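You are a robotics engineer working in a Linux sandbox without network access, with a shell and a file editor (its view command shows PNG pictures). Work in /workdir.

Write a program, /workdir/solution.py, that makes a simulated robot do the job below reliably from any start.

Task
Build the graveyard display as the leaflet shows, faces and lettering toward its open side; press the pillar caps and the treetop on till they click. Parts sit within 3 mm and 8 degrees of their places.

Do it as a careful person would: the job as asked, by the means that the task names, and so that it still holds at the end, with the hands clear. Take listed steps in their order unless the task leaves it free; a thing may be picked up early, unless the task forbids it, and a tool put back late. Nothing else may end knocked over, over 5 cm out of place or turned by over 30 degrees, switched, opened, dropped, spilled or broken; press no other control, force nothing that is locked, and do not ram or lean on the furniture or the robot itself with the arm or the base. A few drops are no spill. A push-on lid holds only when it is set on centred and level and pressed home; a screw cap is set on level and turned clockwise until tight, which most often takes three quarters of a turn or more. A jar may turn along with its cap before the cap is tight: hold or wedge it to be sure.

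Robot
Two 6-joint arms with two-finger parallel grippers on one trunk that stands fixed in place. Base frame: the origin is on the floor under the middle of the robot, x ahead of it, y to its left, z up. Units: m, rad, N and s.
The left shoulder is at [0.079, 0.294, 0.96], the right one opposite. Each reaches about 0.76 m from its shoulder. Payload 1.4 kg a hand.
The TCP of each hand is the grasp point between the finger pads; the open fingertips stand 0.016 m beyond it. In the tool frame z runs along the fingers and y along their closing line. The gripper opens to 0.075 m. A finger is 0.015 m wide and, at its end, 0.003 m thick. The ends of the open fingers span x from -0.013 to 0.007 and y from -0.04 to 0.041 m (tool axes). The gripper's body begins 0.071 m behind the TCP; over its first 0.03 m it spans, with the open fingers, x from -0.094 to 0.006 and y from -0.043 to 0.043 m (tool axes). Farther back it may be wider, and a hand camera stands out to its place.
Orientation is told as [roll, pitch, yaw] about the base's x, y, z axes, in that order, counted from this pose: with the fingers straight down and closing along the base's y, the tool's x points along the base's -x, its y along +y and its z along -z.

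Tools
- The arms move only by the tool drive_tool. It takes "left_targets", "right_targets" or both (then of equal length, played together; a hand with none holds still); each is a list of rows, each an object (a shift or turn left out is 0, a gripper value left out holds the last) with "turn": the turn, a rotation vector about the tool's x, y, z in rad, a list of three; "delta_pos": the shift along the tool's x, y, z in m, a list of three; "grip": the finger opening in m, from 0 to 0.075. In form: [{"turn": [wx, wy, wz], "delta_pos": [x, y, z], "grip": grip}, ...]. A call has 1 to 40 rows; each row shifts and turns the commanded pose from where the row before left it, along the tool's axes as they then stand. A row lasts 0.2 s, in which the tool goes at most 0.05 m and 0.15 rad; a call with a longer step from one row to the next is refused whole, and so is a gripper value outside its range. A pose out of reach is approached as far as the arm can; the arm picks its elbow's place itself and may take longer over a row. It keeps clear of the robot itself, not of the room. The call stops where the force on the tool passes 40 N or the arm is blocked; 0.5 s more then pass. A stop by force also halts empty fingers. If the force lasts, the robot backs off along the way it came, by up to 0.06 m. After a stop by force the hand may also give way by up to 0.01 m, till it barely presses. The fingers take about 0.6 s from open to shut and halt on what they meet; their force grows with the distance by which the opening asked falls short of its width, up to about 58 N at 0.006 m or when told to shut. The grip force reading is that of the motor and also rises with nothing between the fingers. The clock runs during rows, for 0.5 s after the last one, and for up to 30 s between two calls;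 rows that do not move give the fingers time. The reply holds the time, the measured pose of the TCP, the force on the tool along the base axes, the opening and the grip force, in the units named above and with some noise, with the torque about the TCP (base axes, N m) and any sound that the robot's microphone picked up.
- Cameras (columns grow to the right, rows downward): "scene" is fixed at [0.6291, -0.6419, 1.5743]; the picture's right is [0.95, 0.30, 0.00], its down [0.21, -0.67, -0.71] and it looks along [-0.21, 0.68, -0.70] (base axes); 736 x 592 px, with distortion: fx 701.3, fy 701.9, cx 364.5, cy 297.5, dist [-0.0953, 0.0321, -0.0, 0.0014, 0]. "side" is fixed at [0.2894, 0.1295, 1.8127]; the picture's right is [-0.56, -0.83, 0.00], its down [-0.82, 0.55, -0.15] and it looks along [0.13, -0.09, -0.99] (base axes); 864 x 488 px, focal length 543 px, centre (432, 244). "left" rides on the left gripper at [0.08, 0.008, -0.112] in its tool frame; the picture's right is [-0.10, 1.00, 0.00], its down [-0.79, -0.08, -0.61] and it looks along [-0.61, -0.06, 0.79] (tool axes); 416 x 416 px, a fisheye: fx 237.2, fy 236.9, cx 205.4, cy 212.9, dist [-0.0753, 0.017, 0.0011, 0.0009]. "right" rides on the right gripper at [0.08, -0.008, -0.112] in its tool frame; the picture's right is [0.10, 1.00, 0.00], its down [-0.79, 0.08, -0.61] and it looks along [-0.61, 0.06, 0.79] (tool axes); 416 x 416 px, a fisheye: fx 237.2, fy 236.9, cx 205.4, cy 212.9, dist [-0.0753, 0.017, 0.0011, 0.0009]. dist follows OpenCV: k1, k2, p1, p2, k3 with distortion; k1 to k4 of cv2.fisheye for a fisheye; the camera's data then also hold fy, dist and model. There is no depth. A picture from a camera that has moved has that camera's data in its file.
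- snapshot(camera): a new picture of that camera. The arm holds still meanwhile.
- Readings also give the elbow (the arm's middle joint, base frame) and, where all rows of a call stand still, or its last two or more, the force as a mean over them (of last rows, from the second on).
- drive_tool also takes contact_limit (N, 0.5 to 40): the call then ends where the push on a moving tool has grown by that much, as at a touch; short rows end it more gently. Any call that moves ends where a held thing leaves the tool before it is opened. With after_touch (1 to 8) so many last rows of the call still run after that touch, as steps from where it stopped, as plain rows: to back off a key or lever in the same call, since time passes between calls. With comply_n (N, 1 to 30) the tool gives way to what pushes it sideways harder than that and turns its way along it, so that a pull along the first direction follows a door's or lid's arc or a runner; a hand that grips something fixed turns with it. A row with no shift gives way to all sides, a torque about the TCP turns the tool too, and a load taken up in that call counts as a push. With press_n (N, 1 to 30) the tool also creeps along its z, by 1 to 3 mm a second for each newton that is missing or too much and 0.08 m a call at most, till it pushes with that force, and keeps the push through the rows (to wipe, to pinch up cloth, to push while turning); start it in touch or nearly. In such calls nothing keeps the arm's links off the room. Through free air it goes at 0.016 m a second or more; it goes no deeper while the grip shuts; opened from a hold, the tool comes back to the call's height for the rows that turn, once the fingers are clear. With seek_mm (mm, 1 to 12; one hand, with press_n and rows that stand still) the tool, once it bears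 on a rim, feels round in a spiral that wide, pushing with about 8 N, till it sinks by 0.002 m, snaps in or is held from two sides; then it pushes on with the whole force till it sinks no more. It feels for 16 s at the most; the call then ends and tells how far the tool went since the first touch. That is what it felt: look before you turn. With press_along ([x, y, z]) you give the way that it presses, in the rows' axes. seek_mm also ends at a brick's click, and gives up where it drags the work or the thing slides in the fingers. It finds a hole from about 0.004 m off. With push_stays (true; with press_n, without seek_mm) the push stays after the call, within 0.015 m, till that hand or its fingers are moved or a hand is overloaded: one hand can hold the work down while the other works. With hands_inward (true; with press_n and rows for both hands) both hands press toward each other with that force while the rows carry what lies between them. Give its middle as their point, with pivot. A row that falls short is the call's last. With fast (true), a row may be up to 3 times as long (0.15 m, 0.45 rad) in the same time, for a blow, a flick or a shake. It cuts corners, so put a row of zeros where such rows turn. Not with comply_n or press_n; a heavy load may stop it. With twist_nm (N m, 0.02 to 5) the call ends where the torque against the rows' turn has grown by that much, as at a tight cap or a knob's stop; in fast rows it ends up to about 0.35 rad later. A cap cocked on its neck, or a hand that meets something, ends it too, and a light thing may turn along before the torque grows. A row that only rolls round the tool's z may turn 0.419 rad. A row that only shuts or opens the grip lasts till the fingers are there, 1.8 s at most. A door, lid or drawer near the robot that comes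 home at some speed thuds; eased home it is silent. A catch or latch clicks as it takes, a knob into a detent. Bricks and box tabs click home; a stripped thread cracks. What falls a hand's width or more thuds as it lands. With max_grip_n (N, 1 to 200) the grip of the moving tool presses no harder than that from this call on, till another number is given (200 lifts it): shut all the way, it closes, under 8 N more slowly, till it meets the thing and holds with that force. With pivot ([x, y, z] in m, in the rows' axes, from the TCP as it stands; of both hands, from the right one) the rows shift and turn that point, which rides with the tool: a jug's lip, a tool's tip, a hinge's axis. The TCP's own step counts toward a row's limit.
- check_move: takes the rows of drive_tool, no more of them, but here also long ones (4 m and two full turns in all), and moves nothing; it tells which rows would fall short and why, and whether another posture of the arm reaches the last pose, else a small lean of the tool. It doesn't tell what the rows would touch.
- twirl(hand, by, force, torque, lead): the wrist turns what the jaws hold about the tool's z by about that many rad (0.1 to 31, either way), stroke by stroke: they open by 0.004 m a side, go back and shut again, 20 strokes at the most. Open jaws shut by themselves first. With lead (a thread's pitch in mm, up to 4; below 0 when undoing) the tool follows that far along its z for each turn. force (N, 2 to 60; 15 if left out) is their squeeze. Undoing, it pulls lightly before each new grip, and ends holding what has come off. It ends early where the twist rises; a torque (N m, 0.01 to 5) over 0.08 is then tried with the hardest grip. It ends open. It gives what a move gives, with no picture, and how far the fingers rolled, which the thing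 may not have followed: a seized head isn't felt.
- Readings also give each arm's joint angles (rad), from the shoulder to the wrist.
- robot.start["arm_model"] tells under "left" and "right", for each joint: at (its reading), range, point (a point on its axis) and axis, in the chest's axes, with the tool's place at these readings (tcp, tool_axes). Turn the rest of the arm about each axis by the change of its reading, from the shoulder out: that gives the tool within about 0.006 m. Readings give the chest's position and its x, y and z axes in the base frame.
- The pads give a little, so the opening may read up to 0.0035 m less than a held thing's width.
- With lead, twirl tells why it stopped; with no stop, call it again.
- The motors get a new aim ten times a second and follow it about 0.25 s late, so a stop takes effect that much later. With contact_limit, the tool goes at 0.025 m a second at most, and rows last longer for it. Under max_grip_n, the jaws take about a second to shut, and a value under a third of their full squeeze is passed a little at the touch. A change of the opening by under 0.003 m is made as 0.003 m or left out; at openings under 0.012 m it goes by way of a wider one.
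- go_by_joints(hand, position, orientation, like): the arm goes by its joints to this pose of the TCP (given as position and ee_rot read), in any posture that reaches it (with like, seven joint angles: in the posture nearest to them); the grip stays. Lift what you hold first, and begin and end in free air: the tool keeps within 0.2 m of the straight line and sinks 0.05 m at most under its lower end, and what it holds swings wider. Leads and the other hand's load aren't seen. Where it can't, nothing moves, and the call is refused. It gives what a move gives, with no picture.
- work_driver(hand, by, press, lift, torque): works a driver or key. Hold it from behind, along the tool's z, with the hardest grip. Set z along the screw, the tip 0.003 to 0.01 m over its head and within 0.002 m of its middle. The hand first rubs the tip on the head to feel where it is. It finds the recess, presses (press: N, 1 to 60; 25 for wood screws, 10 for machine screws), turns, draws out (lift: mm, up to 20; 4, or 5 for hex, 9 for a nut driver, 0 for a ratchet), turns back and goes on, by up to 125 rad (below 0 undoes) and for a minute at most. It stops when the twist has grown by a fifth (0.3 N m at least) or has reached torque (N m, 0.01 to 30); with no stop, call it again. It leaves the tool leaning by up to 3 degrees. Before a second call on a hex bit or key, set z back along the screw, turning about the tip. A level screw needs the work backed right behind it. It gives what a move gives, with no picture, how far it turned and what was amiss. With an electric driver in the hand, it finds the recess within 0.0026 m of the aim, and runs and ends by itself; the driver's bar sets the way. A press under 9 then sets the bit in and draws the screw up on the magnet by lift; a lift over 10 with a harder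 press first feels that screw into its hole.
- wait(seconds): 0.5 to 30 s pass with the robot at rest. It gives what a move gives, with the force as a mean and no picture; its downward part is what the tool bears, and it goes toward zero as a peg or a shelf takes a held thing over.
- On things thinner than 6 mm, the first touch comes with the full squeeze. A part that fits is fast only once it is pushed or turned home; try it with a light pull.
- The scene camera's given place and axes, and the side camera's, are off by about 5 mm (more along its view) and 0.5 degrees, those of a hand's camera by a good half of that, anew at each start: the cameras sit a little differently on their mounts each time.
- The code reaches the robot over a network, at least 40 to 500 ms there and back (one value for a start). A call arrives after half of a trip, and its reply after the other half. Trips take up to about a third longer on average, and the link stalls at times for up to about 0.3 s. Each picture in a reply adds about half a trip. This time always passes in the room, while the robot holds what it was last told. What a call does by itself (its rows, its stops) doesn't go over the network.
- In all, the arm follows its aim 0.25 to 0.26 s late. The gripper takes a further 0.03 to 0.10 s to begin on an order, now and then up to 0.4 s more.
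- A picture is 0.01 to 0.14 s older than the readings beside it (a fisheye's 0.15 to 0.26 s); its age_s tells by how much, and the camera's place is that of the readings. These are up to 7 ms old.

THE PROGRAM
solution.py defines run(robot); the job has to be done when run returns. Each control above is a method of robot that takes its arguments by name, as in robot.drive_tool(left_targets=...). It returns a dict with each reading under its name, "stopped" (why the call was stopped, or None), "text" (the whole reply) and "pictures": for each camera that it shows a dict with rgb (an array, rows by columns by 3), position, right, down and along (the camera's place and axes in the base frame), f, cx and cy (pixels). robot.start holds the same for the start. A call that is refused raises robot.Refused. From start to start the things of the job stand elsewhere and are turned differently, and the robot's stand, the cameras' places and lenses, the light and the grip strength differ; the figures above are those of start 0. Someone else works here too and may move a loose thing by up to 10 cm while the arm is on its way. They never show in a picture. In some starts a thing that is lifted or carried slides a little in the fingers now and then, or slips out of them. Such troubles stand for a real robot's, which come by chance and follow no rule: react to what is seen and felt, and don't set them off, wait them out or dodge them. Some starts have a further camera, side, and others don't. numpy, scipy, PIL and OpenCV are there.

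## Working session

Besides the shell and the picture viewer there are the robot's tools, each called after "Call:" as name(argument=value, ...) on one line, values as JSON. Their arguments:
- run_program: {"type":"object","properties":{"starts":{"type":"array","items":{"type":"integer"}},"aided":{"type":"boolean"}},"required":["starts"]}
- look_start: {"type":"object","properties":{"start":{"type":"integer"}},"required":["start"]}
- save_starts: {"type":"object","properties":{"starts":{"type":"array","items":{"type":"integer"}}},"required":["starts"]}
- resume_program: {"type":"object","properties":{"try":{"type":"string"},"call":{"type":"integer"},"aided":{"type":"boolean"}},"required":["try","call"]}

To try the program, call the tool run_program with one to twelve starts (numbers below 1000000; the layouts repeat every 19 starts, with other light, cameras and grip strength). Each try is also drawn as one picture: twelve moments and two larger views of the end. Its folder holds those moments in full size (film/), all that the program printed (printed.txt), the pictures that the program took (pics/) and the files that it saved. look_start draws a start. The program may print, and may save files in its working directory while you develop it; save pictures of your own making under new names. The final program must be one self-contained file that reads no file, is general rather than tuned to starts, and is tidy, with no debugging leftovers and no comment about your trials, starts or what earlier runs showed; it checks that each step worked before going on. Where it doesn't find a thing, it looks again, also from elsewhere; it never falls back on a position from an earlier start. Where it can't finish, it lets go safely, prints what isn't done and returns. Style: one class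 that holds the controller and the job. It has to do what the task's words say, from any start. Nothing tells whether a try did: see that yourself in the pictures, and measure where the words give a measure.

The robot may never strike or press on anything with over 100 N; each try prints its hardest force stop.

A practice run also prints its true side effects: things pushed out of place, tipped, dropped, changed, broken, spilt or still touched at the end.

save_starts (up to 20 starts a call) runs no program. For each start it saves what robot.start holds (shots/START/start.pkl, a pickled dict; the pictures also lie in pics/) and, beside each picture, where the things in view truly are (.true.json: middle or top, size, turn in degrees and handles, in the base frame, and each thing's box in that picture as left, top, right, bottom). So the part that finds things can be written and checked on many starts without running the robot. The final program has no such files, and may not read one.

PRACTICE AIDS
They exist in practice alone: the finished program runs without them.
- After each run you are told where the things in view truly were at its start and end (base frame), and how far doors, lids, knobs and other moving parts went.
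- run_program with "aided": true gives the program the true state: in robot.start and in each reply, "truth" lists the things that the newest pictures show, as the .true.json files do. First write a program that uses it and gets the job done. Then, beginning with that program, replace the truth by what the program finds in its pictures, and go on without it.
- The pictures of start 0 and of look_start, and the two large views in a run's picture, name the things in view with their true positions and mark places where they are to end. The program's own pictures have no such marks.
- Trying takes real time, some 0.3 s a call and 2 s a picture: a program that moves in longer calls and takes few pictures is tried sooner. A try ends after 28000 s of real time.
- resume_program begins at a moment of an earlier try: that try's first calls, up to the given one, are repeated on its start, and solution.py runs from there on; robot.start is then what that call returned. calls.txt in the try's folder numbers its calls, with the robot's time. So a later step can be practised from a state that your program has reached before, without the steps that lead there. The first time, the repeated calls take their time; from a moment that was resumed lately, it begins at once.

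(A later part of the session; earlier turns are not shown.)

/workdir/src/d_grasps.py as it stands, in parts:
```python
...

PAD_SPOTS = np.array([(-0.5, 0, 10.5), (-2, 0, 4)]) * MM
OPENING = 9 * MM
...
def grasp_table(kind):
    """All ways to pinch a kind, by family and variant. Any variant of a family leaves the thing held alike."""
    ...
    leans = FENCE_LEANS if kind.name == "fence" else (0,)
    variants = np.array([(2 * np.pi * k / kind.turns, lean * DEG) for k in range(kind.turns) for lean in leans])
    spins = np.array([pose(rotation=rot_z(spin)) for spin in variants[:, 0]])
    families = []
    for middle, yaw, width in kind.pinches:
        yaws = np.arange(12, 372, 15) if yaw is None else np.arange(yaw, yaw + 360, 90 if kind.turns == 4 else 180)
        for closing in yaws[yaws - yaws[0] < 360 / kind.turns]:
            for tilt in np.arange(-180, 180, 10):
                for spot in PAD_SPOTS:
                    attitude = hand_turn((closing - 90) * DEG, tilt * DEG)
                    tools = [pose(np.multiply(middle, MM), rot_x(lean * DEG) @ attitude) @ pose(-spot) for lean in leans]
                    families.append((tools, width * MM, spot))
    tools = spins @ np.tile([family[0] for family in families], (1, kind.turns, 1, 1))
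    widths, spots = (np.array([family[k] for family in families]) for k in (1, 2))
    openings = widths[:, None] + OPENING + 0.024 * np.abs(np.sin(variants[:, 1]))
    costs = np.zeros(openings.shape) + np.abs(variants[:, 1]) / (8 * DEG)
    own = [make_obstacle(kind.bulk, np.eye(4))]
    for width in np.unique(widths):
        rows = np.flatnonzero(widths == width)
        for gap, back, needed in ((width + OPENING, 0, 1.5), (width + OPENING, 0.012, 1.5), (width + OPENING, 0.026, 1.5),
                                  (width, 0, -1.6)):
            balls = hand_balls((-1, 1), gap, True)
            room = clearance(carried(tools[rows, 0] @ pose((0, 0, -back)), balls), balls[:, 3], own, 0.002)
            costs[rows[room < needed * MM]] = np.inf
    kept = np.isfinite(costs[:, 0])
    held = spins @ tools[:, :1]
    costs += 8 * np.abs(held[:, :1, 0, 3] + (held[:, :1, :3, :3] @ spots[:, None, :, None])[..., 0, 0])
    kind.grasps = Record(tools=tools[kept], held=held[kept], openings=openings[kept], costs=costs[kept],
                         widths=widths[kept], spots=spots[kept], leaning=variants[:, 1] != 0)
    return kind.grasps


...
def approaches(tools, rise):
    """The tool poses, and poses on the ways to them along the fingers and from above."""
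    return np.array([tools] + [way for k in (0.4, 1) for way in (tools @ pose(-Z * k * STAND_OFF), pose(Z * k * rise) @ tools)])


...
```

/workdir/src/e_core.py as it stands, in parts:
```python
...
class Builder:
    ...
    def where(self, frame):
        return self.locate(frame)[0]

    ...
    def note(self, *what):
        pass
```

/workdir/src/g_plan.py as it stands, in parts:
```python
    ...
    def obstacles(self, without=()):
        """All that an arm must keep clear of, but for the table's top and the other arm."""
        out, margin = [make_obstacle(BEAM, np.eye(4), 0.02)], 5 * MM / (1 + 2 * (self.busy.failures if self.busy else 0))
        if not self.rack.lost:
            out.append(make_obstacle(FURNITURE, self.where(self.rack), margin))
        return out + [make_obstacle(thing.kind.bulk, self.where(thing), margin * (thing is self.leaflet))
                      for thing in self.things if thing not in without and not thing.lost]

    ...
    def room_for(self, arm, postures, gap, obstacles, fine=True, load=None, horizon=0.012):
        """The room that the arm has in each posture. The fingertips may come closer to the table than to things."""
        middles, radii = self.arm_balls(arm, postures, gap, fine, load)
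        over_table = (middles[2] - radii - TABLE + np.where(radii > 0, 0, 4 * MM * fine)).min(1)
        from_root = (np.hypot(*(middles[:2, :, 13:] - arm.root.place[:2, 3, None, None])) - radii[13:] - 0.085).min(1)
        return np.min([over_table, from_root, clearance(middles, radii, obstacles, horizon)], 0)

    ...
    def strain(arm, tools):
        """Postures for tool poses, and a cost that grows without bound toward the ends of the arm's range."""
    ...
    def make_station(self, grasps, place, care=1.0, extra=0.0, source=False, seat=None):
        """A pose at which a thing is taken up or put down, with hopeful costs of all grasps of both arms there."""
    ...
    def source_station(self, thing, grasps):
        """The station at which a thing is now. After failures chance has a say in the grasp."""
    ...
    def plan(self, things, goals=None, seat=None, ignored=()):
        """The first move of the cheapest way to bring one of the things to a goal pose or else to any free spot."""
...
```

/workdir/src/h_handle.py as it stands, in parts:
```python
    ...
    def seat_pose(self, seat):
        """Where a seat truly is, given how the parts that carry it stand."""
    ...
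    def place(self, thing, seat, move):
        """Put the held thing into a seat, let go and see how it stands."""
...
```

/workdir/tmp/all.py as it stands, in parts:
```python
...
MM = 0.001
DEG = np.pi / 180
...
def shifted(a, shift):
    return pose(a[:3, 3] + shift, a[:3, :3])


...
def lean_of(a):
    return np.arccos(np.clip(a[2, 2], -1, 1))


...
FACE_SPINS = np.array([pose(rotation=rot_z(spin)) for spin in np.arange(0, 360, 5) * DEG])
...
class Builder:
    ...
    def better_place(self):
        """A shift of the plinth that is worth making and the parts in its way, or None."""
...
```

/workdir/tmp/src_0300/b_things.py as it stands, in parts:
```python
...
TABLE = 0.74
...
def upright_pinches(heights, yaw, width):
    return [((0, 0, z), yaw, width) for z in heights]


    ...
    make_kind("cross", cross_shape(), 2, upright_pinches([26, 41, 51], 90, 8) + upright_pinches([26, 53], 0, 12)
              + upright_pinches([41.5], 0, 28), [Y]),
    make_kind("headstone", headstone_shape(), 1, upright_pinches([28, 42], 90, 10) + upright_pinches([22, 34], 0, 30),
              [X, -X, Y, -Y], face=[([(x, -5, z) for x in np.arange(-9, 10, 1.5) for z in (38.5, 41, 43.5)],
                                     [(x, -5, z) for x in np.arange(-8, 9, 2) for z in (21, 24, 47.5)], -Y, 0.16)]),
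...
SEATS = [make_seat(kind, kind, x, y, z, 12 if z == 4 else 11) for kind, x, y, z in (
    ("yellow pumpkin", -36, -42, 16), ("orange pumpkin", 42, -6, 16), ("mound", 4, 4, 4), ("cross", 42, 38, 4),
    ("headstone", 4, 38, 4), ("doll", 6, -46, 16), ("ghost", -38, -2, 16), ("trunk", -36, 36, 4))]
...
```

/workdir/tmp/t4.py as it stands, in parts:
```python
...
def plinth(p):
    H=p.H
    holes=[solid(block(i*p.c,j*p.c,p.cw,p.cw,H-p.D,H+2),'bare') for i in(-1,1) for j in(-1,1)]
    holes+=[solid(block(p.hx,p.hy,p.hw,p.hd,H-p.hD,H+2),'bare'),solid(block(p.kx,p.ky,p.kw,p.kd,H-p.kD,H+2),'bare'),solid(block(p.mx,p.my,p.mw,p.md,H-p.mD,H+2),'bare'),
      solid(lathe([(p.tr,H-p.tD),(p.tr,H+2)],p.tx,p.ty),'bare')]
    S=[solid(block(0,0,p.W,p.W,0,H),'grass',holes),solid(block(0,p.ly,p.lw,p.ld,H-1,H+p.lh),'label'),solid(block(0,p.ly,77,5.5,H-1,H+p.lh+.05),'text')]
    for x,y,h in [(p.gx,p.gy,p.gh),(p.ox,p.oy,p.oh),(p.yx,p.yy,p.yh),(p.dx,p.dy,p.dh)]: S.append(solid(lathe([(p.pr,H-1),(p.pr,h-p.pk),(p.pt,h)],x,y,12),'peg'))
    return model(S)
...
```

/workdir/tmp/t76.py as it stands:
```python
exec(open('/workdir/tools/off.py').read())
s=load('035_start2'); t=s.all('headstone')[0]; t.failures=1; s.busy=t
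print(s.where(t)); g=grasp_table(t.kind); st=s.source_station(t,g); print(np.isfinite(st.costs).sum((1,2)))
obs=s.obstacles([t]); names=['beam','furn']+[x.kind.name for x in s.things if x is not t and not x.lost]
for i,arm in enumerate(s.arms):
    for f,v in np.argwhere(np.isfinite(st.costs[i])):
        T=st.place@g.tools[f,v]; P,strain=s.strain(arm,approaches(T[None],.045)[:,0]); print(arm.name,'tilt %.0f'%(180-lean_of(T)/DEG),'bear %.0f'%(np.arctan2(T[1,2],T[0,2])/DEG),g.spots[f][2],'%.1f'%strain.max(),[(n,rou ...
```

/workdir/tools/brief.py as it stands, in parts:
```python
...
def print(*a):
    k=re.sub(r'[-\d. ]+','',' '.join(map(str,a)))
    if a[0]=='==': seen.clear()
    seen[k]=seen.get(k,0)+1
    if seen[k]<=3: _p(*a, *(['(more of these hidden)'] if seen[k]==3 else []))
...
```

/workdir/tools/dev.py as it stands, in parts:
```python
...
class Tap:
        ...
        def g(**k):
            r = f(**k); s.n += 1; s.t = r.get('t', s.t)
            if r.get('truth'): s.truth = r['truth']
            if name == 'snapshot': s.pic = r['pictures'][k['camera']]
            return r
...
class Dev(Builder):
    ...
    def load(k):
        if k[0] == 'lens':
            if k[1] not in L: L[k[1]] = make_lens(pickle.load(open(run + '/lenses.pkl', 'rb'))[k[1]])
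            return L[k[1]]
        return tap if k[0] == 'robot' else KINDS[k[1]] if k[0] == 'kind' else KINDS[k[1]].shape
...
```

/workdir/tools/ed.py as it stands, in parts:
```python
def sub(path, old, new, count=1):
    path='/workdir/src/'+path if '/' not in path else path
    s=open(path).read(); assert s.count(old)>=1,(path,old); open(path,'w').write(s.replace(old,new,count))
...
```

```bash
cd /workdir && PYTHONPATH=tools python - <<'E'
from ed import *
sub('g_plan.py','''        over_table = (middles[2] - radii - TABLE + np.where(radii > 0, 0, 4 * MM * fine)).min(1)
''','''        heights = middles[2] - radii - TABLE
        over_table = np.where((radii > 0) | (not fine), heights, np.minimum(3 * heights + MM, heights + 6 * MM)).min(1)
''')
sub('d_grasps.py','''PAD_SPOTS = np.array([(-0.5, 0, 10.5), (-2, 0, 4)]) * MM''','''PAD_SPOTS = np.array([(-0.5, 0, 10.5), (-2, 0, 4), (0.3, 0, 13.5)]) * MM''')
sub('d_grasps.py','''                for spot in PAD_SPOTS:
''','''                for spot in PAD_SPOTS[:3 if kind.name in ("trunk", "cross", "headstone", "cap") else 2]:
''')
sub('d_grasps.py','''    costs = np.zeros(openings.shape) + np.abs(variants[:, 1]) / (8 * DEG)
''','''    costs = (spots[:, 2:] > 12 * MM) + np.abs(variants[:, 1]) / (8 * DEG)
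''')
sub('d_grasps.py','''    costs += 8 * np.abs(held[:, :1, 0, 3] + (held[:, :1, :3, :3] @ spots[:, None, :, None])[..., 0, 0])
''','''    middles = held[:, 0, :3, 3] + (held[:, 0, :3, :3] @ spots[..., None])[..., 0]
    costs += np.abs(middles) @ np.array([[8], [250 * (kind.name != "plinth")], [0]])
''')
sub('b_things.py','''              + upright_pinches([41.5], 0, 28), [Y]),''','''              + [((0, y, 41.5), 0, 28) for y in (0, -3, 3)], [Y]),''')
sub('b_things.py','''upright_pinches([28, 42], 90, 10) + upright_pinches([22, 34], 0, 30),
''','''upright_pinches([28, 42], 90, 10) + upright_pinches([22], 0, 30)
              + [((0, y, 34), 0, 30) for y in (0, -3, 3)],
''')
E
cat >> tmp/t76.py <<'E'
seat=SEATS[4]; s.note('plan',t,'x',s.plan([t],s.seat_pose(seat)@FACE_SPINS[:1],seat))
s=load('035_start0'); shift=s.better_place()[0]; g=grasp_table(s.plinth.kind); print(g.costs.shape, np.unique(g.widths))
st=s.source_station(s.plinth,g); print(np.isfinite(st.costs).sum((1,2))); st.costs+=s.make_station(g,shifted(st.place,shift)).costs; print(np.isfinite(st.costs).sum((1,2)))
obs=s.obstacles([s.plinth]); names=['beam','furn']+[x.kind.name for x in s.things if x is not s.plinth and not x.lost]
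for i,arm in enumerate(s.arms):
    for f,v in np.argwhere(np.isfinite(st.costs[i]))[:12]:
        T=st.place@g.tools[f,v]; P,strain=s.strain(arm,approaches(T[None],.045)[:,0]); print(arm.name,'tilt %.0f'%(180-lean_of(T)/DEG),'bear %.0f'%(np.arctan2(T[1,2],T[0,2])/DEG),g.spots[f][2],'%.1f'%strain.max(),[(n,round(float(r),1)) for n,o in zip(names,obs) for r in [s.room_for(arm,P,g.openings[f,v],[o]).min()*1e3] if r<1][:3])
E
python tmp/t76.py | grep -v "^right tilt.*stand" | tail -32
```

```text
/workdir/runs/035_start2/state_0317.pkl
[[ 0.87  0.01 -0.49  0.56]
 [-0.49  0.02 -0.87  0.01]
 [ 0.    1.    0.02  0.74]
 [ 0.    0.    0.    1.  ]]
[ 0 28]
right tilt 19 bear 60 0.0105 inf [('beam', -5.3), ('furn', -5.3), ('rack', -5.3)]
right tilt 29 bear 61 0.0105 0.5 [('beam', -7.5), ('furn', -7.5), ('rack', -7.5)]
right tilt 39 bear 61 0.0105 0.3 [('beam', -9.0), ('furn', -9.0), ('rack', -9.0)]
right tilt 39 bear 61 0.0135 0.3 [('beam', -0.5), ('furn', -0.5), ('rack', -0.5)]
right tilt 49 bear 61 0.0105 0.3 [('beam', -9.8), ('furn', -9.8), ('rack', -9.8)]
right tilt 49 bear 61 0.0135 0.3 [('beam', -2.0), ('furn', -2.0), ('rack', -2.0)]
right tilt 19 bear 60 0.0105 1.0 [('beam', -4.5), ('furn', -4.5), ('rack', -4.5)]
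right tilt 29 bear 61 0.0105 0.4 [('beam', -6.7), ('furn', -6.7), ('rack', -6.7)]
right tilt 39 bear 61 0.0105 0.3 [('beam', -8.2), ('furn', -8.2), ('rack', -8.2)]
right tilt 39 bear 61 0.0135 0.3 [('beam', 0.3), ('furn', 0.3), ('rack', 0.3)]
right tilt 49 bear 61 0.0105 0.3 [('beam', -9.0), ('furn', -9.0), ('rack', -9.0)]
right tilt 49 bear 61 0.0135 0.3 [('beam', -1.2), ('furn', -1.2), ('rack', -1.2)]
right tilt 19 bear 60 0.0135 1.0 [('beam', -4.2), ('furn', -4.2), ('rack', -4.2)]
right tilt 29 bear 61 0.0135 0.4 [('beam', -6.7), ('furn', -6.7), ('rack', -6.7)]
right tilt 39 bear 61 0.0135 0.3 [('beam', -8.7), ('furn', -8.7), ('rack', -8.7)]
right tilt 49 bear 61 0.0135 0.3 [('beam', -10.2), ('furn', -10.2), ('rack', -10.2)]
right tilt 39 bear 61 0.0105 0.3 [('beam', 0.8), ('furn', 0.8), ('rack', 0.8)]
right tilt 49 bear 61 0.0105 0.3 [('beam', 0.0), ('furn', 0.0), ('rack', 0.0)]
317 PLAN t0 cpu2 x:headstone [556.2 11.3] NONE
/workdir/runs/035_start0/state_0055.pkl
55 DRAG [-135.1 -35.1 0.0] 62.59 1.80 []
(12, 1) [0.05 0.05 0.06]
[2 0]
[0 0]
```

```bash
cd /workdir && ls src tools && wc -l src/*
```

```text
src:
a_geometry.py
b_shapes.py
b_things.py
c_vision.py
c_vision2.py
d_arms.py
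d_grasps.py
e_core.py
f_find.py
g_plan.py
h_handle.py
i_job.py

tools:
base.py
brief.py
dev.py
ed.py
lab.py
lab2.py
last.py
lines.sh
mk.sh
mont.py
off.py
pic.py
refine.py
res.sh
tile.py
   105 src/a_geometry.py
   121 src/b_shapes.py
   225 src/b_things.py
   275 src/c_vision.py
   162 src/c_vision2.py
   100 src/d_arms.py
   133 src/d_grasps.py
   365 src/e_core.py
   296 src/f_find.py
   230 src/g_plan.py
   342 src/h_handle.py
   216 src/i_job.py
  2570 total
```

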